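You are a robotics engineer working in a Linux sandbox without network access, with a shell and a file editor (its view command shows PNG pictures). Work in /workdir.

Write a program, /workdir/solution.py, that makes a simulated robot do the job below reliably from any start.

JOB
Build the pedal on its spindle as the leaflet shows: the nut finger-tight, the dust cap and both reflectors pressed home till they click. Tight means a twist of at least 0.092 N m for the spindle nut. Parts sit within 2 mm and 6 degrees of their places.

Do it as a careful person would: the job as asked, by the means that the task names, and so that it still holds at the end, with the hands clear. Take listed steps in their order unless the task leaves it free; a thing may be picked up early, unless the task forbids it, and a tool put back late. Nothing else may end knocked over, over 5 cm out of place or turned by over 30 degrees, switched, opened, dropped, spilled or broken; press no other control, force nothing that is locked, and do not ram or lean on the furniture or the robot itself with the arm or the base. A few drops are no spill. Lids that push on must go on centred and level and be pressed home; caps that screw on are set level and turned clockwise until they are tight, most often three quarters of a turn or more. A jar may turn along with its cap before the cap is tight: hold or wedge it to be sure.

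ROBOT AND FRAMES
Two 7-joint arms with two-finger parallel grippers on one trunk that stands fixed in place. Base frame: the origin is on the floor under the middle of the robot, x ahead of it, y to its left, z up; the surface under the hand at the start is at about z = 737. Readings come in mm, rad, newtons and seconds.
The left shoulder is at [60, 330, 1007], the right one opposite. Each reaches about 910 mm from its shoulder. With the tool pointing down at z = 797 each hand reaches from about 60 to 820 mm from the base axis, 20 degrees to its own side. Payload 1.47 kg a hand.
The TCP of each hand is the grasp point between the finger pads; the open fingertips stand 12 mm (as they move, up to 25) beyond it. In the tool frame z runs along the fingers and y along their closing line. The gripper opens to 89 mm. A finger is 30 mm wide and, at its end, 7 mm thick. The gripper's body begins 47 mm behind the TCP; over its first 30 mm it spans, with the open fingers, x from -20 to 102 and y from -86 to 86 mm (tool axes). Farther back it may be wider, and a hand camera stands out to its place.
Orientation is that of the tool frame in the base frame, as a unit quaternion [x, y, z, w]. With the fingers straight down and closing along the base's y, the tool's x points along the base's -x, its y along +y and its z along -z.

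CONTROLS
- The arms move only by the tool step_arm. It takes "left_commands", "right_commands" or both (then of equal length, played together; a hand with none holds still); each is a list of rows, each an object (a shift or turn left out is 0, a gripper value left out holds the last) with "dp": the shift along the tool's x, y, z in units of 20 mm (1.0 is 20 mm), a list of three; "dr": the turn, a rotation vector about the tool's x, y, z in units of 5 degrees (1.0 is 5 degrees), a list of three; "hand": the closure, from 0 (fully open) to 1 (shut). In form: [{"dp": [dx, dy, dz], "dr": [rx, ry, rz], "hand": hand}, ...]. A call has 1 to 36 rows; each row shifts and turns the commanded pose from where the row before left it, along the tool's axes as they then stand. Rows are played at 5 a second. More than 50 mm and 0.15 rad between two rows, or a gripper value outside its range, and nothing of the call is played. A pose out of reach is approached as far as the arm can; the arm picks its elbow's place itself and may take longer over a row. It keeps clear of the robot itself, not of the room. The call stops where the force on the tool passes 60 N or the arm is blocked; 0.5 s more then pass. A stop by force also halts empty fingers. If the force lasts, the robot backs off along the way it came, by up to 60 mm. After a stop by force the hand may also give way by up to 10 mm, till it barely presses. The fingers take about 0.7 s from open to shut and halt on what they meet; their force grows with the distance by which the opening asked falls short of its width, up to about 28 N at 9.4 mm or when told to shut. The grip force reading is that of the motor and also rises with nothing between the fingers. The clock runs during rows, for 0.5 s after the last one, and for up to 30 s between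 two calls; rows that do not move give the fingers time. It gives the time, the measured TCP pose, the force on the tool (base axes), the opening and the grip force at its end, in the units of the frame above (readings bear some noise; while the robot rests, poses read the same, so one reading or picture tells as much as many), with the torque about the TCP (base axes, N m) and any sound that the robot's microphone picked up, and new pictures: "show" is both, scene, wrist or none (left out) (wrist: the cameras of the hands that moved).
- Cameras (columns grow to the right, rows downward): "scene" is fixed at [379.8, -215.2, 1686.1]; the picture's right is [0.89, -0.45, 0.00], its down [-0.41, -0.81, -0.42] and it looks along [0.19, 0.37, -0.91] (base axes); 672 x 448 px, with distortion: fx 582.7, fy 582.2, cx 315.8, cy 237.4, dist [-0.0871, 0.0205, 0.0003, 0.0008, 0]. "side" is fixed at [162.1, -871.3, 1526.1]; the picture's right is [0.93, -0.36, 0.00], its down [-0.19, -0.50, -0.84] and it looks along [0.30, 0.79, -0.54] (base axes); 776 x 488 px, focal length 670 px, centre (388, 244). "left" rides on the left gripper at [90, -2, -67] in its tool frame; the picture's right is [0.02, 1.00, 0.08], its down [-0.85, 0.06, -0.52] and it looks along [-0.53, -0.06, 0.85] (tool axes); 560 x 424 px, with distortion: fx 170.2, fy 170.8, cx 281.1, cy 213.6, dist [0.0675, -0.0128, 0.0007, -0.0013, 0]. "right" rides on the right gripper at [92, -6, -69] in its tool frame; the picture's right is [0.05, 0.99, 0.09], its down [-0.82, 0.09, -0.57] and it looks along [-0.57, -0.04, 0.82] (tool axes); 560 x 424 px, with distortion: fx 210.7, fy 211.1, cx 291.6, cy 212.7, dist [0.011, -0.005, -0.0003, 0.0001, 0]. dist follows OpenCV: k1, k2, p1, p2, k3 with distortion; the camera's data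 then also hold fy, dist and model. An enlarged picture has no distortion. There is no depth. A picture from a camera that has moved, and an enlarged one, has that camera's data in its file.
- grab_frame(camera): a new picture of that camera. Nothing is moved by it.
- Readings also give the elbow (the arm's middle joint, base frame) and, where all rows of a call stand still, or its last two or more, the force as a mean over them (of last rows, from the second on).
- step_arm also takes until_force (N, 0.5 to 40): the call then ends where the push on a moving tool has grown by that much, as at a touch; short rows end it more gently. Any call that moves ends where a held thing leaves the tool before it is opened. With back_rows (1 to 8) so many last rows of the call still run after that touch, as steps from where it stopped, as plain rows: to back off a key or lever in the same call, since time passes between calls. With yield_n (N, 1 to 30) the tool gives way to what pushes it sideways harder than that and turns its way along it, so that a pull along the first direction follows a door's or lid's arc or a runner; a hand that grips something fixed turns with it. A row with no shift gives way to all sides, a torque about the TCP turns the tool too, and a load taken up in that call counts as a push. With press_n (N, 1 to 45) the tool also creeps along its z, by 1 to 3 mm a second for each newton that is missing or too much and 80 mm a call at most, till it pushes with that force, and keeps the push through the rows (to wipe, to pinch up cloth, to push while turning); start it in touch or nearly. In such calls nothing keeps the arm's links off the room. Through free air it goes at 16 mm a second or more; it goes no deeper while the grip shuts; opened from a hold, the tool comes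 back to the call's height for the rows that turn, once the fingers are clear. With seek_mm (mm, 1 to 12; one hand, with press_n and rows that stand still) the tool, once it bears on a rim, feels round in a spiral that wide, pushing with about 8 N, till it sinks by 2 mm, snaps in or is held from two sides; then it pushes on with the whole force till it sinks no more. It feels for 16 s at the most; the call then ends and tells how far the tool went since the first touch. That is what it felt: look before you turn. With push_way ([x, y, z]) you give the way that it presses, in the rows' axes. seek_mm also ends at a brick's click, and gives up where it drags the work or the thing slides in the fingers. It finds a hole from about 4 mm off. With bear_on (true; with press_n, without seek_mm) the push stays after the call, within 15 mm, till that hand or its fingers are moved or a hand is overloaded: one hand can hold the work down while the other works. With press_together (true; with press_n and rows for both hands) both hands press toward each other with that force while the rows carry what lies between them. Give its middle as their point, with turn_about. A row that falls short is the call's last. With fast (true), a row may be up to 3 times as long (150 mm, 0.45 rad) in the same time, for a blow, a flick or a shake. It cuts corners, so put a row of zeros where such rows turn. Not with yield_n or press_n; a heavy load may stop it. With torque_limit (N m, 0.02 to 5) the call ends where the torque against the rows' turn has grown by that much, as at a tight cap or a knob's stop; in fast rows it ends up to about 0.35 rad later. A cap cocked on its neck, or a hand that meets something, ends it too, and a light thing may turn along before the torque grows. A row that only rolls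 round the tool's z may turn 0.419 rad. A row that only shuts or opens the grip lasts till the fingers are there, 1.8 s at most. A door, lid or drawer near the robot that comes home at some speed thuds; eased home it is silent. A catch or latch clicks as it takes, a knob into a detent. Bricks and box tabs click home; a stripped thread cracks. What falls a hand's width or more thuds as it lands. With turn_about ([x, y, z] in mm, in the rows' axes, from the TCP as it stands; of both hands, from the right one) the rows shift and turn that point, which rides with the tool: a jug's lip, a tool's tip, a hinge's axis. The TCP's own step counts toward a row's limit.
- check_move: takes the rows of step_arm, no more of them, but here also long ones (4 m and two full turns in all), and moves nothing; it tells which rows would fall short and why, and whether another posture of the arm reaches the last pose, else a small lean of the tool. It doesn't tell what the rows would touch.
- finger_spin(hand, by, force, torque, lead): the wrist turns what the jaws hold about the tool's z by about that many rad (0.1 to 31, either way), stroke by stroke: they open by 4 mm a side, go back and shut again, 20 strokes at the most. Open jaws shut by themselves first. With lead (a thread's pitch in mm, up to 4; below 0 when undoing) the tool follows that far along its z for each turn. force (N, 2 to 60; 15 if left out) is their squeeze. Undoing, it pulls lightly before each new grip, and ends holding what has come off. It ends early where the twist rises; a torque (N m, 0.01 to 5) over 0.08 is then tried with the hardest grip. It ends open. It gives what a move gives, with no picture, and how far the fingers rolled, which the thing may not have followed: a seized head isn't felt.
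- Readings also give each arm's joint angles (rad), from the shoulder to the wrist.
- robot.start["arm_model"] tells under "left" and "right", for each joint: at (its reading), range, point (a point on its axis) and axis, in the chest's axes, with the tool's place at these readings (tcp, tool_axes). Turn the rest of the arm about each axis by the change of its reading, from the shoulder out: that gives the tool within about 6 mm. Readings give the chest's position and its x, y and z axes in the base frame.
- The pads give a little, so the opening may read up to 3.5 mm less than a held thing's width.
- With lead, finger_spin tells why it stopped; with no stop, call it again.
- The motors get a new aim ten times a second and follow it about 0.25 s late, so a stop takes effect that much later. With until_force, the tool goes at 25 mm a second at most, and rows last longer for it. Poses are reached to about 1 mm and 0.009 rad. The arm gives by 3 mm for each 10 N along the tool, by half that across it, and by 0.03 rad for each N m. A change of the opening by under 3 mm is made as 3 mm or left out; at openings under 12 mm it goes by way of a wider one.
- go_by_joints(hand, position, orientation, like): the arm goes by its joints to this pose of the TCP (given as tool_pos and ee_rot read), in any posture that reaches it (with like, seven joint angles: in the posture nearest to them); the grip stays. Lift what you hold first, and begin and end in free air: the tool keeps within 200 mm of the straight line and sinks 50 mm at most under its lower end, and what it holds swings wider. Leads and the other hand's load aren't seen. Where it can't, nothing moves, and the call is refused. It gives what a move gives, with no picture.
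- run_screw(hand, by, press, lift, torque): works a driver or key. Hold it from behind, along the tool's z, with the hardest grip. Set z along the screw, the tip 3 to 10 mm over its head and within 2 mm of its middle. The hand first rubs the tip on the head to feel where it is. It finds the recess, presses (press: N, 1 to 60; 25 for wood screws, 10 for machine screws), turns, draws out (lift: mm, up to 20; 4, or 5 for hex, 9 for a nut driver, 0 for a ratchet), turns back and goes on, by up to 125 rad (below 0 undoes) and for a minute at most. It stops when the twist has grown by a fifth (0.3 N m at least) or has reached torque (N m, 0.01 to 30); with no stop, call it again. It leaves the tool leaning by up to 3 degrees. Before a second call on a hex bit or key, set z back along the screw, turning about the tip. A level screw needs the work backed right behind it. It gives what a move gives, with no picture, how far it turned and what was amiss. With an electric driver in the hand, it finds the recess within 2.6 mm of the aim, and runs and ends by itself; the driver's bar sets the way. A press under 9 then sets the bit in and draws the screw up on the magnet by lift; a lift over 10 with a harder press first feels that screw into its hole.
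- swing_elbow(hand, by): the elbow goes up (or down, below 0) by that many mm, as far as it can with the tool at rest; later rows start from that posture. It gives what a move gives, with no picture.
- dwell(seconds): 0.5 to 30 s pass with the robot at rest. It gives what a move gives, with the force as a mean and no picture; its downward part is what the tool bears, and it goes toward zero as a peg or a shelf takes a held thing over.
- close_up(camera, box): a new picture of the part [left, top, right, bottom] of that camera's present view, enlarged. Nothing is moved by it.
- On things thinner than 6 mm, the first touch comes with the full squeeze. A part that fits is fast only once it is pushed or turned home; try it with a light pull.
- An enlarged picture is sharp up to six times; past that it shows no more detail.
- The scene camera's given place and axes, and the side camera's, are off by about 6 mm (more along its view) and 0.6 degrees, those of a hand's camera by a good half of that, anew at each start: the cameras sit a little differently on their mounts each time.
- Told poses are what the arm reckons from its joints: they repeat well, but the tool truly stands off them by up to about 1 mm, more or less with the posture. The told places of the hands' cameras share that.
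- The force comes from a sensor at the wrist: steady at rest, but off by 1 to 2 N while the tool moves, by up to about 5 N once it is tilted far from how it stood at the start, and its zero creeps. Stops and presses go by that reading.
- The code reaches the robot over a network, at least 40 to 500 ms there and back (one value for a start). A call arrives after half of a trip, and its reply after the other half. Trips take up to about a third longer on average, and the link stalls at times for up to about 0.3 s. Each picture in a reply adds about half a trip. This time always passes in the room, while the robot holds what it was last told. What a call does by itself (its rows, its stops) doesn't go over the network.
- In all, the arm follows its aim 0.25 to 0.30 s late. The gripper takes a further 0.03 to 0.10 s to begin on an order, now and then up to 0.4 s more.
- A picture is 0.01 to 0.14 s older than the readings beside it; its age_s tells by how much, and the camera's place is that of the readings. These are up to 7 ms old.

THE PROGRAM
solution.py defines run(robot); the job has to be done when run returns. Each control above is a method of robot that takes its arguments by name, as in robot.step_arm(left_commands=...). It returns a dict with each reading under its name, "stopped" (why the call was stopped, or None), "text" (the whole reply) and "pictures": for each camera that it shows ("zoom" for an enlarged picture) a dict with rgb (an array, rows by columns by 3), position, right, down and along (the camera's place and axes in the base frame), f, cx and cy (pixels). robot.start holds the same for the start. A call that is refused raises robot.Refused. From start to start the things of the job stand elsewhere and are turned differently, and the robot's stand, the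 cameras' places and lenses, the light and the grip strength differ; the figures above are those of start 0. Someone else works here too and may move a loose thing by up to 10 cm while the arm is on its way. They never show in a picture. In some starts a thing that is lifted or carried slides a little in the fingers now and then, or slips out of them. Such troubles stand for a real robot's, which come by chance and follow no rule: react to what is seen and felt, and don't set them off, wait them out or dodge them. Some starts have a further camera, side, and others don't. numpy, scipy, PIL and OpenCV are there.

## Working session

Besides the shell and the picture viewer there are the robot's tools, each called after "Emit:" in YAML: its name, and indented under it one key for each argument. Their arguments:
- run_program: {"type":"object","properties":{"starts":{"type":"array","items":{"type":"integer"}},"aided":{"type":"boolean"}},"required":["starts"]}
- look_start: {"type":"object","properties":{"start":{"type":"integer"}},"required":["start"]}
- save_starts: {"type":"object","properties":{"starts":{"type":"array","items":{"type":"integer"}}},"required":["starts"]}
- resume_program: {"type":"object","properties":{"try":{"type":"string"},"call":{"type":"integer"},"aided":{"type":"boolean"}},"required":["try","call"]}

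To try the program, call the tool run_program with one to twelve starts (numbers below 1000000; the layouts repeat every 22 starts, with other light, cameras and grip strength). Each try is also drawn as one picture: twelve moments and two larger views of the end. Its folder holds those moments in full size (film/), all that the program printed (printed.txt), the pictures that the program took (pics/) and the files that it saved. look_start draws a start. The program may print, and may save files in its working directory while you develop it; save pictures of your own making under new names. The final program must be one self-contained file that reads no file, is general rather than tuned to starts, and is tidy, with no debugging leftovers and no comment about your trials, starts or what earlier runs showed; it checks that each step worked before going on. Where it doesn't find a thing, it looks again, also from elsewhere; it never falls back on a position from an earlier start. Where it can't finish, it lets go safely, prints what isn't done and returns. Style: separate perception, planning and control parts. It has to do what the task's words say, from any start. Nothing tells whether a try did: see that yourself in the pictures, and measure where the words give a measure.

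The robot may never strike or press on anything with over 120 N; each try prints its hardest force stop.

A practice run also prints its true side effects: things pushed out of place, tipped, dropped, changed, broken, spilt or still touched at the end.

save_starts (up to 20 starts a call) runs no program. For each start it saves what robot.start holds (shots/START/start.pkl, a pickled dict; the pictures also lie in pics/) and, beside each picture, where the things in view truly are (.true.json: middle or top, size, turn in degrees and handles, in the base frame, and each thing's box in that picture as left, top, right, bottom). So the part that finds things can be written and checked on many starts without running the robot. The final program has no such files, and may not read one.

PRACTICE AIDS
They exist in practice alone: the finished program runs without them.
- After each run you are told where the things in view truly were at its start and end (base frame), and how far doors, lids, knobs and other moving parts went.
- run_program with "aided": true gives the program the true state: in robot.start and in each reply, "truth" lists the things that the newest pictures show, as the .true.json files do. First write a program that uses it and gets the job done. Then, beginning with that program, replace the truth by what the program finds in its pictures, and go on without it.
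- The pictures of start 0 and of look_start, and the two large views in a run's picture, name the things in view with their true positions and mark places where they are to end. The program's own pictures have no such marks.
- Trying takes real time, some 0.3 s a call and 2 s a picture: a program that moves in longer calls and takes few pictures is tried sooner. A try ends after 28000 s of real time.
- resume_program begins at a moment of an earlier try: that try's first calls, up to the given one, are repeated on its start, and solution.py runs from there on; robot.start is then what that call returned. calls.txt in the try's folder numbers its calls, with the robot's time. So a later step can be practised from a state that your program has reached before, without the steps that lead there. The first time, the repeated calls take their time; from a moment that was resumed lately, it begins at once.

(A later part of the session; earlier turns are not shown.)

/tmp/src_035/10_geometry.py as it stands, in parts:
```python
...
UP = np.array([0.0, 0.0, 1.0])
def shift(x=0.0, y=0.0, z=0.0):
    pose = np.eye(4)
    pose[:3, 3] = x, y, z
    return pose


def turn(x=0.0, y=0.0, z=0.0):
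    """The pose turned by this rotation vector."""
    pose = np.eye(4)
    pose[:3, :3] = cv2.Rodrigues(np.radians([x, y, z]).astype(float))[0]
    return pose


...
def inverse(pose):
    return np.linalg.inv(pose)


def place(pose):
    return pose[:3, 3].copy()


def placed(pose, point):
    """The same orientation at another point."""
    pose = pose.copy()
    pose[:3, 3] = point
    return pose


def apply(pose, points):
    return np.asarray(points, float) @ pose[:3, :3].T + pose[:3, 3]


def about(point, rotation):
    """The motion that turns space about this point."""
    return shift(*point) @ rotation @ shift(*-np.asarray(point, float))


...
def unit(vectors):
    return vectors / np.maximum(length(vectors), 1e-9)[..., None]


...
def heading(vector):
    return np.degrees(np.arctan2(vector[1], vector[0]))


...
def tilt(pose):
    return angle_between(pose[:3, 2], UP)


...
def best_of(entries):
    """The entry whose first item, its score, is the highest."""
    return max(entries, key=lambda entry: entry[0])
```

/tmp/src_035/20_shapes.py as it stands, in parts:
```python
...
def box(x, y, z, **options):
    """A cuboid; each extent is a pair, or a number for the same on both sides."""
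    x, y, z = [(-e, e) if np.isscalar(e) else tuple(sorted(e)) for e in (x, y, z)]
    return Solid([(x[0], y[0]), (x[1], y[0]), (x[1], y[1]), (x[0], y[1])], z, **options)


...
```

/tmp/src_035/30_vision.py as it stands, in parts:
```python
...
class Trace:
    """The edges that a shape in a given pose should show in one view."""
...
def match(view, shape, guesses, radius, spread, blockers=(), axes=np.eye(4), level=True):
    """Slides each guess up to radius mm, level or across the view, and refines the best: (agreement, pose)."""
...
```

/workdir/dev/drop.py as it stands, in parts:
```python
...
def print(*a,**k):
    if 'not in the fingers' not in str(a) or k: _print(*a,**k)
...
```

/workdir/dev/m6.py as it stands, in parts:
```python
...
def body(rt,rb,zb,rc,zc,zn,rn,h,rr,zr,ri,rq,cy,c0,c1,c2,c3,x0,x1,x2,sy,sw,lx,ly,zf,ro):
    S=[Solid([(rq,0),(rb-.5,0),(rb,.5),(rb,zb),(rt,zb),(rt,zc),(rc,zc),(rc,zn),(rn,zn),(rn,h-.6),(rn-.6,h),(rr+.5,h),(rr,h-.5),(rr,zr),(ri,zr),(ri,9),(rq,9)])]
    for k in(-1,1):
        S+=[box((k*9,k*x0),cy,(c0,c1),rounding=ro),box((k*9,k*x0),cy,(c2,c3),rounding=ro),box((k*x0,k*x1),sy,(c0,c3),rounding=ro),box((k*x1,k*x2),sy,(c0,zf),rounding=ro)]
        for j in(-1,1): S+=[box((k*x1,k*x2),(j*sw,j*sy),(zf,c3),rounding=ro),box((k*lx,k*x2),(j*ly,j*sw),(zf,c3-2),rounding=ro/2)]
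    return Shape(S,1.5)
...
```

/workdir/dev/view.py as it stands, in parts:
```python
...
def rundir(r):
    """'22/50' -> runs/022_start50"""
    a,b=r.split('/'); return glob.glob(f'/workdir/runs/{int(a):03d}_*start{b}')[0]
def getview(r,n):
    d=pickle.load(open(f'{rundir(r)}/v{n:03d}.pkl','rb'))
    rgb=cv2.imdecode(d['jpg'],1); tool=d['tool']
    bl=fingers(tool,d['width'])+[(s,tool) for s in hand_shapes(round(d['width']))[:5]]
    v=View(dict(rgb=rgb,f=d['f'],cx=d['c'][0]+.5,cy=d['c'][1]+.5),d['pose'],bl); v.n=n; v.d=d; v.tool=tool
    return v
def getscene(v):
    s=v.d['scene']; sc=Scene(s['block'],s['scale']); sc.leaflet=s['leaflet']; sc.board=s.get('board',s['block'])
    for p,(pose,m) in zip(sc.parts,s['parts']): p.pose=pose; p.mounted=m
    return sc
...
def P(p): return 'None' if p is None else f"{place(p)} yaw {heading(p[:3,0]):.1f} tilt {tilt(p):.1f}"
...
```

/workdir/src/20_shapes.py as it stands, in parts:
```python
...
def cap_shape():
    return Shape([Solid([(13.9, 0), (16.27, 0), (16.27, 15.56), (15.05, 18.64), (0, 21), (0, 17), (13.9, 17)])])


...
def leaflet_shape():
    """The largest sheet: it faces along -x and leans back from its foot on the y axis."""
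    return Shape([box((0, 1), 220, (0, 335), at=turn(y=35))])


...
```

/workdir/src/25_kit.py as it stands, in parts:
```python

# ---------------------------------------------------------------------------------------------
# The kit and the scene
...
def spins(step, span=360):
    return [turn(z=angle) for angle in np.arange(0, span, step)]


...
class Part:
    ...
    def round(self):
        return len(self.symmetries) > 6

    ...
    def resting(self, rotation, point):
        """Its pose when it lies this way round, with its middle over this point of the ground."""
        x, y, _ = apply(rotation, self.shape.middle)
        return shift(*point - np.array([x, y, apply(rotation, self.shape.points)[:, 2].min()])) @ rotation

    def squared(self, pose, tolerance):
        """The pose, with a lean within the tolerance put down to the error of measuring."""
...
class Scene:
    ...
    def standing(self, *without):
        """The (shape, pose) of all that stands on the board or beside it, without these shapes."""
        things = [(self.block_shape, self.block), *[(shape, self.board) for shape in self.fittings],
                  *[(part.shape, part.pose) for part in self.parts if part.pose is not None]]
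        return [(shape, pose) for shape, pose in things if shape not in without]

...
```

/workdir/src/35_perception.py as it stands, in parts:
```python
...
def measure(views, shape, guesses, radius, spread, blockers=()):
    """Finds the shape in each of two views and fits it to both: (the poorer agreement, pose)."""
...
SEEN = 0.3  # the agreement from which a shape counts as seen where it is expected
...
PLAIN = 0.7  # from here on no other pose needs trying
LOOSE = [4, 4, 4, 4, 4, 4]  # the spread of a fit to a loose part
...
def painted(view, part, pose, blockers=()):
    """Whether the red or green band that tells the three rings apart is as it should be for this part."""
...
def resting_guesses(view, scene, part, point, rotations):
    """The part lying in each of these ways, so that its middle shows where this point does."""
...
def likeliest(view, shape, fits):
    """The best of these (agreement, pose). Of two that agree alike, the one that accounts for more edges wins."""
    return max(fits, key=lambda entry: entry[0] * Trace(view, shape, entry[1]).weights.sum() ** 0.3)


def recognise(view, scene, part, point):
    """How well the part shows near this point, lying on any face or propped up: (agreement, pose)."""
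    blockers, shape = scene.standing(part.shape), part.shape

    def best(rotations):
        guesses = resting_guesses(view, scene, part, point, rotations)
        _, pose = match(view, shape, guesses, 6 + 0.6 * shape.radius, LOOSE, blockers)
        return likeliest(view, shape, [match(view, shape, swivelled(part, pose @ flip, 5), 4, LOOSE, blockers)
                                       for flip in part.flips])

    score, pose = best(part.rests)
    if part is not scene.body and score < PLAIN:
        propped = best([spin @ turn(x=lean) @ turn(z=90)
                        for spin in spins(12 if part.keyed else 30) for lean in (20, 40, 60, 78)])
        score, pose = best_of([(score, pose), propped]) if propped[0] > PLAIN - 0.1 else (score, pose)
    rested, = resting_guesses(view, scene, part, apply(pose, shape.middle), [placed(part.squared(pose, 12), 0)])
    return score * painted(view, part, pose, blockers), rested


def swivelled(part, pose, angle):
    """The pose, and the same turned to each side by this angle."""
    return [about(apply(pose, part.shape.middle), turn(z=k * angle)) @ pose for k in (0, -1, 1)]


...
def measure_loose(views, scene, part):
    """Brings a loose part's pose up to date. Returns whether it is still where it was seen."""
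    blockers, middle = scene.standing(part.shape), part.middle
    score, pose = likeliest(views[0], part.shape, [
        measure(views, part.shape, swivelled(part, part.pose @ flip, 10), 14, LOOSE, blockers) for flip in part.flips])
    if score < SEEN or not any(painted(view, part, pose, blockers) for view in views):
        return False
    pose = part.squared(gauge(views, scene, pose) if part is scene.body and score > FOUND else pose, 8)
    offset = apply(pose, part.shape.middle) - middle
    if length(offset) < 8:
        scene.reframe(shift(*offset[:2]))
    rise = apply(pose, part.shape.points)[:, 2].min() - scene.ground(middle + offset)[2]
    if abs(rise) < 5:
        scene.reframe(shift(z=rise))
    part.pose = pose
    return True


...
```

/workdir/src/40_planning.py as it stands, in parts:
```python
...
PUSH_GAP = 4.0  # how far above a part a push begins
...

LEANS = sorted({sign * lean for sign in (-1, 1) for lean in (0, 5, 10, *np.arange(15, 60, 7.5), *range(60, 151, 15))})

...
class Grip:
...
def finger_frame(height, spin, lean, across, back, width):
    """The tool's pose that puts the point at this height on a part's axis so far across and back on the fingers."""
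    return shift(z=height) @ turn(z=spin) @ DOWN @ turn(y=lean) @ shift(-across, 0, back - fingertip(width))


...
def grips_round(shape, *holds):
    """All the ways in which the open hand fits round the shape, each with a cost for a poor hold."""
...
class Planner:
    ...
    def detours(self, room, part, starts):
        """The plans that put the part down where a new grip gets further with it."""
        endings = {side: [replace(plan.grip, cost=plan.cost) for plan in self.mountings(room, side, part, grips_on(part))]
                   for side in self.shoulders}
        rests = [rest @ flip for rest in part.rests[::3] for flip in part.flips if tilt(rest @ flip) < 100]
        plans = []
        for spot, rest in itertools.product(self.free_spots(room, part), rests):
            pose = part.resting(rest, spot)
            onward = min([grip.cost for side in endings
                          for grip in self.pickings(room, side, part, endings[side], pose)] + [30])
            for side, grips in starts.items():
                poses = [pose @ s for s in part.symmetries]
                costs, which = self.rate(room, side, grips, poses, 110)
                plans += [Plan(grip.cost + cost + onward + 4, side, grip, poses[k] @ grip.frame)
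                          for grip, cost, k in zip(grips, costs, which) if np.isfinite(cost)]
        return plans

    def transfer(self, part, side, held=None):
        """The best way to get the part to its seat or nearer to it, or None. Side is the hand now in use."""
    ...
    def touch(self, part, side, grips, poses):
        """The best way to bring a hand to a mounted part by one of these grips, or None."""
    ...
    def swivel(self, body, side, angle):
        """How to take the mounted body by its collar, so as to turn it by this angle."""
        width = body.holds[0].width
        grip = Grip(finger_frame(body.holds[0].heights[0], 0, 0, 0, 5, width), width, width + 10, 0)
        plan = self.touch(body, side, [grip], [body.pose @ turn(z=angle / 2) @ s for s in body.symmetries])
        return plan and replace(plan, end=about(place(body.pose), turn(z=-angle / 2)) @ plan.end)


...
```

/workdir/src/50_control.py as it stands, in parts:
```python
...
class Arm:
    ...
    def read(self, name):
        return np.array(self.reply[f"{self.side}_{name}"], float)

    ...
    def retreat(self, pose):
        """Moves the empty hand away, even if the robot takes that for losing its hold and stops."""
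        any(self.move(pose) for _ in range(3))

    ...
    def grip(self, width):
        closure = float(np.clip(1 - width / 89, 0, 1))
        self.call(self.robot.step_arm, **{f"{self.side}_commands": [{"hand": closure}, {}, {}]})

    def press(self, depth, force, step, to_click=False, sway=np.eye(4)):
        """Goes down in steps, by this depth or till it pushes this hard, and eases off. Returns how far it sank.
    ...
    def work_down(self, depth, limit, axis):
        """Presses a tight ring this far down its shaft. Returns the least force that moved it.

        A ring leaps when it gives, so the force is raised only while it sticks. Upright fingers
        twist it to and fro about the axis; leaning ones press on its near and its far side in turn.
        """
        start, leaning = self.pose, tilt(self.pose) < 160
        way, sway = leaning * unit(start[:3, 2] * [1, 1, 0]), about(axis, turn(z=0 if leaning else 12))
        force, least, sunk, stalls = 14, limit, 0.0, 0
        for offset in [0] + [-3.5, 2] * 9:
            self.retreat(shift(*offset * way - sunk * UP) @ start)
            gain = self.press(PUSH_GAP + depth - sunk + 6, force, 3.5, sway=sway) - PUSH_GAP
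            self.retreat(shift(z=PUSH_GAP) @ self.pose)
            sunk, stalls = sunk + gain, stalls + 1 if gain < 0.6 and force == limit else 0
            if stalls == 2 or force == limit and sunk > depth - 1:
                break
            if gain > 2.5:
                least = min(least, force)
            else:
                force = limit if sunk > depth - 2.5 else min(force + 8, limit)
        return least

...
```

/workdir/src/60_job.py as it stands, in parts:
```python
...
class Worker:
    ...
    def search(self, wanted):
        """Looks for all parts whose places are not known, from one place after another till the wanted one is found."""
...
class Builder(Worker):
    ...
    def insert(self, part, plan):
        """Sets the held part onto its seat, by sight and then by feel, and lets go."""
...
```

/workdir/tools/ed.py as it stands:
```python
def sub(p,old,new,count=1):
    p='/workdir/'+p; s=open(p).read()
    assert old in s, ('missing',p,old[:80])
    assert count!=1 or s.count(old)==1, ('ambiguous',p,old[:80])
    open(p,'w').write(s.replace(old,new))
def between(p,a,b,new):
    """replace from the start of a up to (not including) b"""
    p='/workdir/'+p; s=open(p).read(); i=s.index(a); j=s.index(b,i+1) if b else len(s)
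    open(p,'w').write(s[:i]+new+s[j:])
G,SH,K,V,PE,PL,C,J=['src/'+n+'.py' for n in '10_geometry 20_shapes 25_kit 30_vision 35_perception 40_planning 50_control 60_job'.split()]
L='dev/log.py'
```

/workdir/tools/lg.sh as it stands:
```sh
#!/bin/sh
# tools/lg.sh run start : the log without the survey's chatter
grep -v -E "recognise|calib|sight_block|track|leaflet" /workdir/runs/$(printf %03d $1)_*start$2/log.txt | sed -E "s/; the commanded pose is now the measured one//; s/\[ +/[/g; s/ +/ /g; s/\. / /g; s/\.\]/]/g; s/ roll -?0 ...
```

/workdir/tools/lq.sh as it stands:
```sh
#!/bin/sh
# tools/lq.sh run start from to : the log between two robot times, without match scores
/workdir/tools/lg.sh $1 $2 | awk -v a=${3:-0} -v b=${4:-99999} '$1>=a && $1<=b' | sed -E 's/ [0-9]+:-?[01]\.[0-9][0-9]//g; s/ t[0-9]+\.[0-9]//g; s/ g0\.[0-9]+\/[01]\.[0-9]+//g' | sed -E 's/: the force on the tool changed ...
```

View /tmp/a.png

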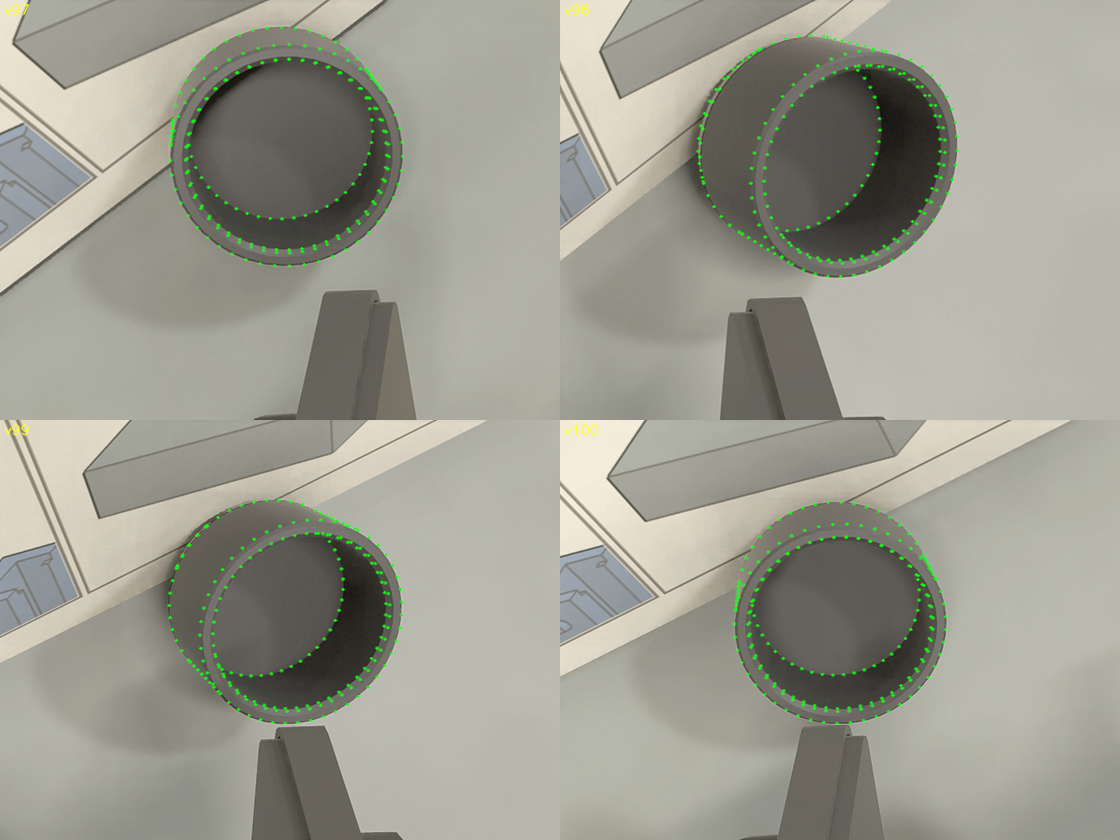

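```bash
cd /workdir && cat > /tmp/e2.py <<'E'
import sys; sys.path.insert(0,'/workdir/tools')
from ed import *
sub(SH,'[(13.9, 0), (16.27, 0), (16.27, 15.56), (15.05, 18.64), (0, 21), (0, 17), (13.9, 17)]','[(14.2, 0), (16.27, 0), (16.27, 15.56), (15.05, 18.64), (0, 21), (0, 15.5), (14, 15.5)]')
between(PE,'def recognise(view','# ------','''def homed_in(find, part, pose, angle):
    """The best (agreement, pose) that find gives for guesses round this pose, tipped further while that helps."""
    def turned(axes, by):
        middle = apply(pose, part.shape.middle)
        return [pose] + [about(middle, turn(*sign * by * axis)) @ pose for axis in axes for sign in (-1, 1)]

    before, (score, pose) = 0.0, find(turned([UP], angle))
    while max(before + 0.02, SEEN) < score < PLAIN + 0.1 and part.round:
        before, (score, pose) = score, best_of([(score, pose), find(turned(pose[:3, :2].T, 10))])
    return score, pose


def recognise(view, scene, part, point):
    """How well the part shows near this point, lying on any face or propped up: (agreement, pose)."""
    blockers, shape = scene.standing(part.shape), part.shape

    def best(rotations):
        guesses = resting_guesses(view, scene, part, point, rotations)
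        _, pose = match(view, shape, guesses, 6 + 0.6 * shape.radius, LOOSE, blockers)
        find = functools.partial(match, view, shape, radius=4, spread=LOOSE, blockers=blockers)
        return likeliest(view, shape, [homed_in(find, part, pose @ flip, 5) for flip in part.flips])

    score, pose = best(part.rests)
    if part is not scene.body and score < PLAIN:
        propped = best([spin @ turn(x=lean) @ turn(z=90)
                        for spin in spins(12 if part.keyed else 30) for lean in (20, 40, 60, 78)])
        score, pose = best_of([(score, pose), propped]) if propped[0] > PLAIN - 0.1 else (score, pose)
    rested, = resting_guesses(view, scene, part, apply(pose, shape.middle), [placed(part.squared(pose, 12), 0)])
    return score * painted(view, part, pose, blockers), rested


''')
sub(PE,'''    score, pose = likeliest(views[0], part.shape, [
        measure(views, part.shape, swivelled(part, part.pose @ flip, 10), 14, LOOSE, blockers) for flip in part.flips])
''','''    find = functools.partial(measure, views, part.shape, radius=14, spread=LOOSE, blockers=blockers)
    score, pose = likeliest(views[0], part.shape, [homed_in(find, part, part.pose @ flip, 10) for flip in part.flips])
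''')
E
python3 /tmp/e2.py; grep -n swivelled src/*.py; cat > /tmp/t9.py <<'E'
exec(open('/workdir/dev/view.py').read().split("if __name__")[0])
def tool(P): return f"{place(P).round(0)} f{heading(np.cross(UP,P[:3,1])*-1):.0f} l{np.degrees(np.arcsin(P[2,0])):.0f} r{np.degrees(np.arcsin(P[2,1])):.0f}"
sh={'left':np.array([60,330,1007.]),'right':np.array([60,-330,1007.])}
_l=likeliest
def likeliest(v,s,f):
    print('   ',[(round(a,2),round(tilt(p)),round(Trace(v,s,p).weights.sum())) for a,p in f]); return _l(v,s,f)
def plan(sc,part):
    t0=time.time(); pl=Planner(sc,sh).transfer(part,'left')
    print('  ->',pl and f"{pl.side} {pl.cost:.1f} w{pl.grip.width:.0f} {tool(part.pose@pl.grip.frame)} > {tool(pl.end)} {P(pl.end@inverse(pl.grip.frame)) if pl.height is None else ''}",f'{time.time()-t0:.0f}s',flush=True)
for n,pt in ((13,[838.8,65.8,746.6]),(87,[838.8,63.4,746.8]),(93,[838.8,63,746.8]),(94,[837,75,746.8]),(95,[843.6,51.9,746.8])):
    v=getview('38/97',n); sc=getscene(v); t=time.time(); s,p=recognise(v,sc,sc.parts[5],np.array(pt)); print(n,round(s,2),P(p),round(time.time()-t,1))
    if n==87: sc.parts[5].pose=p; plan(sc,sc.parts[5])
for n in (97,99):
    vs=[getview('38/97',n),getview('38/97',n+1)]; sc=getscene(vs[0]); part=sc.parts[5]; t=time.time()
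    print(n,measure_loose(vs,sc,part),P(part.pose),round(time.time()-t,1)); plan(sc,part)
part.pose=part.resting(turn(x=180),np.array([843,63,sc.table])); plan(sc,part)
import re as R
for r in ('38/111','38/122','38/124','38/125','38/127','38/129','38/110'):
    L=open(rundir(r)+'/log.txt').read()
    n=int(R.search(r'loose dust cap.*?v(\d+):',L)[1]); vs=[getview(r,n),getview(r,n+1)]; sc=getscene(vs[0]); part=sc.parts[5]; t=time.time()
    print(r,n,measure_loose(vs,sc,part),P(part.pose),round(time.time()-t,1))
E
python3 /tmp/t9.py
```

```text
    [(0.76, 15, 86), (0.86, 151, 108)]
13 0.86 [845.16  64.69 753.5 ] yaw 2.9 tilt 151.3 0.8
    [(0.61, 6, 80), (0.79, 149, 108)]
87 0.79 [843.57  64.63 753.84] yaw -12.1 tilt 148.9 1.1
  -> None 3s
    [(0.65, 9, 50), (0.7, 164, 68)]
93 0.7 [844.08  65.5  752.3 ] yaw -11.5 tilt 164.0 0.8
    [(0.68, 16, 50), (0.68, 164, 70)]
    [(0.67, 19, 49), (0.68, 165, 70)]
94 0.68 [844.48  65.57 752.17] yaw 38.8 tilt 164.8 1.5
    [(0.67, 16, 51), (0.68, 164, 67)]
    [(0.67, 67, 43), (0.63, 114, 60)]
95 0.68 [844.08  65.48 752.26] yaw 7.5 tilt 164.2 1.7
    [(0.77, 33, 82), (0.84, 149, 106)]
97 True [845.17  64.67 753.02] yaw -14.4 tilt 149.4 3.2
  -> None 3s
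    [(0.73, 32, 78), (0.8, 154, 107)]
99 True [846.6   63.71 752.5 ] yaw -9.4 tilt 153.9 2.4
  -> None 3s
  -> left 22.7 w30 [833.  73. 758.] f135 l60 r0 > [575. 229. 760.] f-150 l-30 r-0 [568.38 224.84 745.92] yaw 120.0 tilt 90.0 3s
    [(0.84, 1, 118), (0.72, 180, 161)]
38/111 90 True [507.57 -81.68 743.4 ] yaw -2.1 tilt 0.0 1.4
    [(0.83, 0, 117), (0.72, 180, 160)]
38/122 84 True [ 630.28 -153.54  744.22] yaw -8.3 tilt 0.0 1.3
    [(0.84, 0, 84), (0.58, 180, 107)]
38/124 74 True [786.3   26.73 742.37] yaw 15.1 tilt 0.0 1.2
    [(0.83, 0, 116), (0.58, 180, 159)]
38/125 77 True [525.3   42.35 761.24] yaw 14.1 tilt 0.0 1.3
    [(0.84, 1, 118), (0.73, 179, 161)]
38/127 114 True [ 711.03 -279.64  733.28] yaw 4.0 tilt 0.0 1.4
    [(0.88, 0, 82), (0.64, 180, 107)]
38/129 78 True [ 824.63 -181.03  738.28] yaw 6.7 tilt 0.0 1.2
    [(0.84, 1, 116), (0.7, 180, 159)]
38/110 82 True [641.88 265.5  737.76] yaw 9.8 tilt 0.0 1.5
```

```bash
cd /workdir && cat > /tmp/e3.py <<'E'
import sys; sys.path.insert(0,'/workdir/tools')
from ed import *
sub(SH,'box((0, 1), 220, (0, 335), at=turn(y=35))','box((-6, -5), 220, (0, 335), at=turn(y=35))')
sub(PE,'.weights.sum() ** 0.3','.weights.sum() ** 0.15')
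sub(PL,'*range(60, 151, 15))})','*range(60, 181, 15))})')
sub(PL,'''for flip in part.flips if tilt(rest @ flip) < 100]''','''for flip in part.flips]''')
sub(PL,'''endings[side], pose)] + [30])''','''endings[side], pose)] + [25 + tilt(rest) / 12])''')
between(PL,'        width = body.holds[0].width\n        grip = Grip(finger_frame(body','        return plan and replace','''        poses = [body.pose @ turn(z=angle / 2) @ s for s in body.symmetries]
        plan = self.touch(body, side, grips_round(body.shape, body.holds[0]), poses)
''')
between(C,'        start, leaning = self.pose','        return least','''        start, leaning = self.pose, tilt(self.pose) < 160
        way = leaning * unit(start[:3, 2] * [1, 1, 0])
        force, least, sunk, stalls = 14, limit, 0.0, 0
        for offset in [0] + [-3.5, 2] * 9:
            twist = 12 if offset and not leaning and sunk < depth - 2.5 else 0
            self.retreat(shift(*offset * way - sunk * UP) @ start)
            gain = self.press(PUSH_GAP + depth - sunk + 6, force, 3.5, sway=about(axis, turn(z=twist))) - PUSH_GAP
            self.retreat(shift(z=PUSH_GAP) @ self.pose)
            sunk, stalls = sunk + gain, stalls + 1 if gain < 0.6 and force == limit else 0
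            least = min(least, force) if gain > 2.5 else least
            if stalls == 2 or force == limit and sunk > depth - 1:
                break
            force = limit if sunk > depth - 2.5 else min(force + 8 * (gain < 2.5), limit)
''')
E
python3 /tmp/e3.py; python3 /tmp/t9.py 2>&1 | grep -E "\->|True" | head -8
for s in 111 122 124 125 127 129 110; do echo "== $s"; W=250 tools/lq.sh 38 $s | grep -B4 -E "SETBACK|passed its limit" | grep -v "not reached"; done
```

```text
  -> left 48.7 w30 [832.  64. 760.] f-175 l31 r0 > [613. 222. 763.] f165 l-0 r0 [620.   220.   751.17] yaw -30.0 tilt 180.0 3s
97 True [845.17  64.67 753.02] yaw -14.4 tilt 149.4 3.4
  -> left 48.7 w30 [833.  64. 759.] f-177 l31 r-0 > [613. 222. 762.] f165 l0 r0 [620.   220.   750.38] yaw -30.0 tilt 180.0 3s
99 True [846.6   63.71 752.5 ] yaw -9.4 tilt 153.9 2.0
  -> left 51.4 w30 [844.  63. 762.] f-173 l41 r-0 > [562. 219. 760.] f165 l15 r0 [560.   220.   750.18] yaw -30.0 tilt 180.0 3s
  -> left 23.4 w30 [833.  73. 758.] f135 l60 r0 > [575. 229. 760.] f-150 l-30 r-0 [568.38 224.84 745.92] yaw 120.0 tilt 90.0 3s
38/111 90 True [507.57 -81.68 743.4 ] yaw -2.1 tilt 0.0 1.3
38/122 84 True [ 630.28 -153.54  744.22] yaw -8.3 tilt 0.0 1.3
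== 111
206 press [36.3 22 3.5] 10.7 0.8:5 1.0:8 4.8:9 6.0:11 6.3:16(-4,-3) 7.4:18(-4,-3)>-1.6 10.4:18(-4,-2)>-2.5 10.7:22(-4,-2)>-2.7 10.4:3>-2.3 w 13.2
218 press [29.6 22 3.5] 7.4 0.7:4 0.9:10 2.2:11 5.3:11 6.7:13 6.8:18 7.1:21 7.4:24 7.0:1 w 13.2
228 press [26.2 22 3.5] 4.1 1.5:5 1.7:8 2.5:10 3.9:14 4.0:18(-5,-3) 4.1:22(-4,-2) 3.5:2 w 13.2
243 press [26.1 30 3.5] 7.0 3.9:3 4.1:7 4.2:10 4.3:13 5.0:16 5.5:19 5.8:25(-5,-3) 6.0:28(-5,-2) 6.4:30(-4,-2) 6.7:30>-1.5 7.0:32>-1.5 6.4:3 w 13.2
252 press [23.1 30 3.5] 6.9 1.8:4 2.0:9 2.2:13(-4,-2) 2.4:16(-4,-2) 2.7:20(-4,-2) 6.9:1>-2.4['stopped in row 1 (right hand): the force on the tool passed its limit at 60 N (the readings are from after the stop)'] 6.7:0 w 13.2
--
937 touch body left cost 1.9 w 32 end [654 27 887] face 75 lean -0 foot [0 0 89.65]
951 fixture True [653.83 26.97 756.42] yaw -9.0 body [0 0 0] yaw 78.2
971 fixture True [654.06 26.76 756.63] yaw -9.0 body [0 -0 0] yaw 90.0
971 transfer nut None
971 SETBACK it could not be taken from where it was last seen
--
1028 work_free True -4.1:-2 -6.3:-2 -8.2:-2 w 13.2
1028 transfer nut right cost 0.1 w 13 end [656 25 913] face -144 lean 10 h 7.5 foot [-7.82 -0 28.35]
1035 fixture True [654.13 24.88 755.22] yaw -9.4 body [0 0 0] yaw 90.0
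1035 held d(tool) [0.47 -0.08 0.9 ] rot [0.8 -7.33 -2.42]
1035 SETBACK it has turned in the fingers
== 122
826 fixture True [629.51 23.92 744.8 ] yaw -10.5 body [0 0 0] yaw -76.7
847 fixture True [629.69 23.97 744.4 ] yaw -10.5 body [0 0 0] yaw -90.2
847 transfer nut left cost 3.7 w 13 pick [700 118 771] face -169 lean -0 end [630 24 901] face 155 lean -0 h 7.5 foot [0 -0 26.9]
866 loose nut False [700.44 118.31 748.88] [700.44 118.31 744.4 ] yaw 10.6 table 732.5 
866 SETBACK it could not be taken from where it was last seen
== 124
906 loose dust cap True [786.3 26.73 751.99] [786.3 26.73 742.37] yaw 15.1 table 742.4 
906 transfer dust cap right cost 5.6 w 30 pick [783 25 772] face -150 lean 30 end [624 -27 892] face -145 lean 30 h 0.9 foot [-11.27 -0 27.49]
915 reply right ["stopped in row 7 (right hand) touch] [779 22 781] face -150 lean 30 w 37.5 F [-0.3 0.2 1 ]
916 SETBACK the hand met something on its way in
== 125
== 127
383 transfer body right cost 1.2 w 31 pick [548 104 821] face -110 lean 5 end [668 -40 872] face -148 lean 5 h 0.0 foot [-6.2 -0 87.93]
398 work_free True -4.4:-1 -7.8:-1 -10.4:-1 w 30.7
398 transfer body right cost 0.4 w 31 end [668 -40 872] face -148 lean 5 h 0.0 foot [-6.2 -0 87.93]
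400 reply right ['stopped in row 4 (right hand): the held thing left the tool'] [548 105 928] face -110 lean 5 w 0.0 F [0 -0.2 0 ]
400 SETBACK the body is not in the fingers
--
466 loose body True [590.83 109.47 756.73] [552.41 119.43 756.73] yaw 75.5 tilt 90.0 table 732.9 
466 transfer body left cost 13.9 w 26 pick [591 110 774] face 165 lean -0 roll 2 end [420 -120 766] face 120 lean -0 foot [-39.55 0 17.29]
481 reply left ["stopped in row 6 (left hand) touch] [591 110 794] face 166 lean -0 roll 3 w 30.7 F [-0.4 -0.3 0.7]
482 SETBACK the hand met something on its way in
--
818 work_free True -0.4:-8(4,2) -0.6:-7 -1.2:0 -1.4:-9 -1.8:-5 -1.2:-6 -1.1:-3 -1.8:-3 -1.7:-7 -1.8:-4 -1.5:-5 -1.0:-6 -2.1:-2 -1.9:-8 -1.8:-4 -3.8:2 -7.0:-1 -10.4:-1 w 21.1
818 transfer green bearing right cost 0.0 w 21 end [671 -42 890] face -148 lean 5 h 12.9 foot [-0.29 0 20.76]
824 fixture True [668.02 -38.97 744.98] yaw -12.8 body [-0.2 0.4 0 ] yaw 89.8
824 held d(tool) [-0.68 0.01 0.01] rot [0.21 8.85 -0.78]
824 SETBACK it has turned in the fingers
--
977 loose nut True [781.48 100.25 749.29] [782.94 101.22 745.29] yaw 36.1 tilt 23.7 table 731.1 
977 transfer nut left cost 7.1 w 13 pick [781 100 773] face -144 lean 19 roll 1 end [665 -26 895] face -73 lean -5 h 7.3 foot [-6.6 -0 26.74]
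992 work_free False -3.4:-3 -4.6:-3 -4.4:-3 -5.5:-3 -6.5:-3['left hand out of reach, approached as far as the arm can: row 3 (row 3: the arm is stretched; short by 3.0 mm and 0.087 rad)'] w 12.7
996 SETBACK it did not come away in the fingers
== 129
== 110
255 fixture True [594.5 15.45 749.83] yaw 3.9
255 mounted seal True [0.11 -0.09 1.62] yaw 0.2 tilt 6.0 high -100 
255 touch seal right cost 5.2 w 0 end [587 17 824] face 169 lean 45 foot [-19.87 0 30.07]
271 reply right ["stopped in row 23 (right hand) touch] [587 16 830] face 169 lean 45 w 13.6 F [-1.4 -1.5 -0.4]
274 SETBACK the hand met something on its way in
--
1021 fixture True [597.14 13.59 750.02] yaw 3.6 body [0 0 0] yaw -90.1
1021 mounted dust cap True [-0.17 -0.17 0.55] yaw -0.4 tilt 0.2 high 91 
1021 transfer first reflector right cost 3.5 w 5 pick [744 -105 818] face 178 lean 15 end [601 -28 890] face -177 lean 15 h 13.9 foot [-19.07 -0 65 ]
1040 loose first reflector False [742 -104.83 775.96] [742 -104.83 750.02] yaw 88.4 table 738.1 
1040 SETBACK it could not be taken from where it was last seen
--
1173 transfer first reflector right cost 14.5 w 13 pick [566 -235 764] face 121 lean 45 roll 1 end [594 -57 872] face 94 lean -45 h 13.9 foot [-17.42 0 19.27]
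1184 loose first reflector True [579.82 -260.25 738.84] [566.73 -237.85 738.84] yaw 30.3 tilt 90.0 table 735.9 
1184 transfer first reflector right cost 25.3 w 52 pick [576 -263 759] face -150 lean -6 end [416 -46 758] face -120 lean -0 foot [7 -25.94 19.5 ]
1198 loose first reflector True [579.16 -258.81 737.51] [566.09 -236.4 737.51] yaw -149.7 tilt 90.0 table 735.1 
1198 SETBACK it could not be taken from where it was last seen
```

```bash
cd /workdir && f(){ awk -F'[]/]' -v a=$3 -v b=$4 '$3>=a && $3<=b' runs/$1_start$2/log.txt | sed -E 's/^\[[0-9]+\/[0-9]+\/([0-9]+)\]/\1/; s/ +/ /g' | grep -v "not reached" | cut -c1-230; }; f 038 110 1021 1300; echo; f 038 111 971 1030; grep "recognise nut" runs/038_start111/log.txt | head -4 | cut -c1-200; echo; f 038 122 860 900
```

```text
1021 fixture True [597.14 13.59 750.02] yaw 3.6 tilt 0.0 body [0. 0. 0.] yaw -90.1 tilt 0.0 v88:0.66 v89:0.81 =0.78 t0.1 v88:0.72 v89:0.76 =0.72 t0.3 g0.991/0.992
1021 mounted dust cap True [-0.17 -0.17 0.55] yaw -0.4 tilt 0.2 high 91 v88:0.75 v89:0.87 =0.73 t0.2 
1021 transfer first reflector right cost 3.5 w 5 pick [ 744. -105. 818.] face 178 lean 15 roll -0 end [601. -28. 890.] face -177 lean 15 roll 0 h 13.985850492801305 foot [-19.07 -0. 65. ]
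1040 loose first reflector False [ 742. -104.83 775.96] [ 742. -104.83 750.02] yaw 88.4 tilt 0.0 table 738.1 v90:0.27 v91:0.20 =0.21 t2.1 
1040 SETBACK it could not be taken from where it was last seen
1047 track [595.93 13.54 750.02] yaw 6.2 tilt 0.0 [591.55 9.09 750.02] yaw 4.0 tilt 0.0 v92:0.76 v92:0.28
1047 recognise first reflector [744.4 -97.59 753.11] -> 0.88 [743.78 -90.58 752.32] yaw -1.7 tilt 90.0 v97:0.89 v97:0.88 
1047 transfer first reflector right cost 27.0 w 52 pick [ 744. -117. 774.] face 178 lean 15 roll 0 end [ 581. -259. 762.] face -150 lean 15 roll 0 h None foot [ -7. -25.94 21. ]
1063 loose first reflector True [ 742.74 -116. 749.53] [743.67 -90.08 749.53] yaw -2.1 tilt 90.0 table 735.2 v98:0.74 v99:0.86 =0.85 t89.6 
1063 transfer first reflector right cost 27.2 w 52 pick [ 745. -116. 772.] face 178 lean 14 roll -0 end [ 581. -259. 760.] face -150 lean 15 roll 0 h None foot [ -7. -25.94 21. ]
1071 reply right ["stopped in row 8 (right hand): the force on the tool changed by as much as was asked; the commanded pose now lies on the row's line, as far along as the tool got"] [ 744. -116. 773.] face 178 lean 14 roll -0 w 5
1075 work_free True -4.0:-3(0,1) -7.3:-2(0,1) -10.2:-2(0,1) w 51.6
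1075 transfer first reflector right cost 18.8 w 52 end [ 581. -259. 760.] face -150 lean 15 roll 0 h None foot [ -7. -25.94 21. ]
1082 held d(tool) [0.65 0.66 1.39] rot [0.01 3.46 0.09] v100:0.91
1094 press [30. 2. 1.8] 18.1 18.1:3 18.0:0 w 51.6
1096 transfer first reflector right cost 14.5 w 13 pick [ 568. -237. 764.] face 120 lean 45 roll -0 end [596. -57. 871.] face 94 lean -45 roll 0 h 13.985850492801305 foot [-17.42 0. 17.77]
1108 loose first reflector True [ 580.11 -260.41 738.78] [ 567.03 -238.01 738.78] yaw -149.7 tilt 90.0 table 735.9 v101:0.93 v102:0.92 =0.90 t90.0 
1108 transfer first reflector right cost 25.2 w 52 pick [ 585. -258. 759.] face -150 lean 5 roll -0 end [424. -34. 758.] face -120 lean -0 roll 0 h None foot [ -7. -25.94 19.5 ]
1123 loose first reflector True [ 579.55 -258.61 737.69] [ 566.51 -236.19 737.69] yaw 30.2 tilt 90.0 table 735.3 v103:0.90 v104:0.92 =0.93 t90.5 
1123 transfer first reflector right cost 14.5 w 13 pick [ 566. -235. 764.] face 120 lean 45 roll 1 end [595. -57. 872.] face 94 lean -45 roll 0 h 13.985850492801305 foot [-17.42 0. 19.27]
1136 loose first reflector True [ 579.5 -259.71 740.09] [ 566.42 -237.31 740.09] yaw 30.3 tilt 90.0 table 737.0 v105:0.92 v106:0.92 =0.89 t89.5 
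1136 transfer first reflector right cost 25.3 w 52 pick [ 576. -262. 760.] face -150 lean -7 roll 0 end [416. -46. 759.] face -120 lean -0 roll 0 h None foot [ 7. -25.94 19.5 ]
1148 loose first reflector True [ 579.22 -258.97 737.43] [ 566.21 -236.53 737.43] yaw 30.1 tilt 90.0 table 735.1 v107:0.91 v108:0.96 =0.92 t90.5 
1148 transfer first reflector right cost 14.5 w 13 pick [ 566. -235. 763.] face 120 lean 45 roll 1 end [594. -57. 872.] face 94 lean -45 roll 0 h 13.985850492801305 foot [-17.42 0. 19.27]
1160 loose first reflector True [ 579.94 -260.16 739.18] [ 566.85 -237.77 739.18] yaw 30.3 tilt 90.0 table 736.2 v109:0.91 v110:0.93 =0.90 t90.1 
1160 transfer first reflector right cost 25.3 w 52 pick [ 576. -263. 759.] face -150 lean -6 roll -0 end [416. -46. 758.] face -120 lean -0 roll 0 h None foot [ 7. -25.94 19.5 ]
1173 loose first reflector True [ 579.34 -258.53 737.73] [ 566.15 -236.19 737.73] yaw 30.6 tilt 90.0 table 735.3 v111:0.92 v112:0.95 =0.87 t89.5 
1173 transfer first reflector right cost 14.5 w 13 pick [ 566. -235. 764.] face 121 lean 45 roll 1 end [594. -57. 872.] face 94 lean -45 roll 0 h 13.985850492801305 foot [-17.42 0. 19.27]
1184 loose first reflector True [ 579.82 -260.25 738.84] [ 566.73 -237.85 738.84] yaw 30.3 tilt 90.0 table 735.9 v113:0.91 v114:0.92 =0.91 t89.9 
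1184 transfer first reflector right cost 25.3 w 52 pick [ 576. -263. 759.] face -150 lean -6 roll 0 end [416. -46. 758.] face -120 lean -0 roll 0 h None foot [ 7. -25.94 19.5 ]
1198 loose first reflector True [ 579.16 -258.81 737.51] [ 566.09 -236.4 737.51] yaw -149.7 tilt 90.0 table 735.1 v115:0.92 v116:0.94 =0.92 t90.4 
1198 SETBACK it could not be taken from where it was last seen
1208 track [599.12 10.17 747.01] yaw 5.2 tilt 0.0 [599.16 10.95 747.01] yaw 3.6 tilt 0.0 v117:0.64 v117:0.39
1208 recognise first reflector [ 580. -240.98 750.11] -> 0.88 [ 569.03 -240.99 737.51] yaw 28.5 tilt 90.0 v122:0.81 v122:0.88 
1208 transfer first reflector right cost 14.6 w 13 pick [ 569. -240. 763.] face 118 lean 45 roll 1 end [603. -57. 872.] face 93 lean -45 roll 0 h 13.985850492801305 foot [-17.42 0. 19.27]
1226 loose first reflector True [ 580.02 -259.82 739.1 ] [ 566.94 -237.42 739.1 ] yaw -149.7 tilt 90.0 table 736.0 v123:0.95 v124:0.92 =0.89 t89.9 
1226 transfer first reflector right cost 25.0 w 52 pick [ 584. -258. 759.] face -150 lean 7 roll 0 end [424. 6. 758.] face -120 lean -0 roll 0 h None foot [ -7. -25.94 19.5 ]
1241 loose first reflector True [ 579.75 -258.41 737.82] [ 566.68 -236. 737.82] yaw -149.7 tilt 90.0 table 735.2 v125:0.90 v126:0.93 =0.93 t90.5 
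1241 transfer first reflector right cost 19.4 w 13 pick [ 589. -277. 765.] face 120 lean -30 roll -3 end [401. 201. 781.] face -135 lean 60 roll 0 h None foot [-26.51 0. 46.5 ]
1254 loose first reflector True [ 578.79 -258.27 737.87] [ 565.68 -235.89 737.87] yaw 30.4 tilt 90.0 table 735.6 v127:0.93 v128:0.93 =0.92 t89.8 
1254 transfer first reflector right cost 14.5 w 13 pick [ 565. -235. 764.] face 120 lean 45 roll 0 end [601. -51. 873.] face 93 lean -45 roll 0 h 13.985850492801305 foot [-17.42 0. 19.27]
1264 loose first reflector True [ 579.95 -259.96 738.97] [ 566.87 -237.56 738.97] yaw -149.7 tilt 90.0 table 736.7 v129:0.93 v130:0.95 =0.93 t90.0 
1264 transfer first reflector right cost 14.5 w 13 pick [ 566. -236. 765.] face 120 lean 45 roll -0 end [602. -53. 874.] face 93 lean -45 roll 0 h 13.985850492801305 foot [-17.42 0. 19.27]
1276 work_free True -4.4:-3(1,0) -6.4:-3(1,0) -8.3:-3(1,0) w 12.8
1276 transfer first reflector right cost 6.2 w 13 end [602. -53. 874.] face 93 lean -45 roll 0 h 13.985850492801305 foot [-17.42 0. 19.27]
1285 fixture True [594.62 14.79 747.73] yaw 3.8 tilt 0.0 body [0. 0. 0.] yaw -90.1 tilt 0.0 v131:0.79 v132:0.83 =0.80 t0.1 v131:0.73 v132:0.78 =0.69 t0.1 g0.997/0.992
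1285 held d(tool) [-1.03 -0.06 -0.63] rot [ 0.32 -0.04 -0.3 ] v133:0.86
1290 held d(tool) [ 0.81 -0.06 0.58] rot [-0.11 0.04 0.11] v134:0.84
1296 press [9. 5. 1.8] 9.0 8.7:0 w 12.8

971 fixture True [654.06 26.76 756.63] yaw -9.0 tilt 0.0 body [ 0. -0. 0.] yaw 90.0 tilt 0.0 v69:0.72 v70:0.81 =0.73 t0.3 v69:0.46 v70:0.46 =0.44 t0.1 v69:0.77 v70:0.76 =0.78 t0.2 g0.993/0.995
971 transfer nut None
971 SETBACK it could not be taken from where it was last seen
987 track [650.15 25.18 756.63] yaw -8.5 tilt 0.0 [651.57 26.08 756.63] yaw -9.1 tilt 0.0 v71:0.81 v71:0.50
987 recognise nut [784.4 -30.89 759.69] -> 0.74 [785.29 -31.14 759.22] yaw 32.9 tilt 23.4 v76:0.62 v76:0.63 v76:0.71 v76:0.74 
987 transfer nut right cost 6.5 w 13 pick [782. -30. 788.] face -149 lean 33 roll 5 end [659. 32. 914.] face -144 lean 10 roll 0 h 7.560296711962359 foot [-13.82 -0. 25.05]
1015 loose nut True [786.23 -34.22 759.06] [787.07 -34.31 754.64] yaw 19.7 tilt 10.9 table 741.5 v77:0.74 v78:0.68 =0.71 t10.9 
1015 transfer nut right cost 7.0 w 13 pick [784. -33. 784.] face -161 lean 20 roll 5 end [656. 25. 913.] face -144 lean 10 roll 0 h 7.560296711962359 foot [-7.82 -0. 28.35]
1028 work_free True -4.1:-2 -6.3:-2 -8.2:-2 w 13.2
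1028 transfer nut right cost 0.1 w 13 end [656. 25. 913.] face -144 lean 10 roll 0 h 7.560296711962359 foot [-7.82 -0. 28.35]
[56/12/44] recognise nut [784.4  -34.95 757.94] -> 0.68 [784.59 -33.64 757.55] yaw -23.8 tilt 23.9 v17:0.67 v17:0.67 v17:0.65 v17:0.68 
[58/13/44] recognise nut [583.2  221.45 757.94] -> 0.39 [580.91 217.74 761.99] yaw 81.5 tilt 90.0 v18:0.36 v18:0.39 v18:0.43 v18:0.43 
[61/14/44] recognise nut [753.2  -86.95 757.94] -> 0.53 [748.35 -98.14 761.68] yaw 172.1 tilt 90.0 v19:0.43 v19:0.53 v19:0.38 v19:0.36 
[65/15/44] recognise nut [782.8  -21.35 757.94] -> 0.67 [782.25 -32.09 754.88] yaw 30.4 tilt 0.0 v20:0.67 v20:0.67 v20:0.54 v20:0.52 

866 loose nut False [700.44 118.31 748.88] [700.44 118.31 744.4 ] yaw 10.6 tilt 0.0 table 732.5 v66:0.12 v67:0.11 =-0.00 t0.8 
866 SETBACK it could not be taken from where it was last seen
878 track [629.52 21.82 744.4 ] yaw -10.5 tilt 0.0 [630.11 23.02 744.4 ] yaw -10.6 tilt 0.0 v68:0.83 v68:0.51
878 recognise nut [741.2 67.41 747.52] -> 0.73 [740.84 65.56 744.4 ] yaw 8.5 tilt 0.0 v73:0.73 v73:0.73 
878 transfer nut left cost 4.9 w 13 pick [743. 63. 772.] face 129 lean 10 roll 0 end [633. 22. 901.] face 154 lean 10 roll 0 h 7.524728261948968 foot [-7.82 0. 26.83]
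896 loose nut True [739.77 66.9 748.7 ] [739.77 66.9 744.22] yaw 9.8 tilt 0.0 table 732.3 v74:0.82 v75:0.83 =0.80 t0.6 
896 transfer nut left cost 4.8 w 13 pick [742. 65. 772.] face 130 lean 10 roll 0 end [632. 23. 901.] face 154 lean 10 roll 0 h 7.524728261948968 foot [-7.82 0. 26.83]
```

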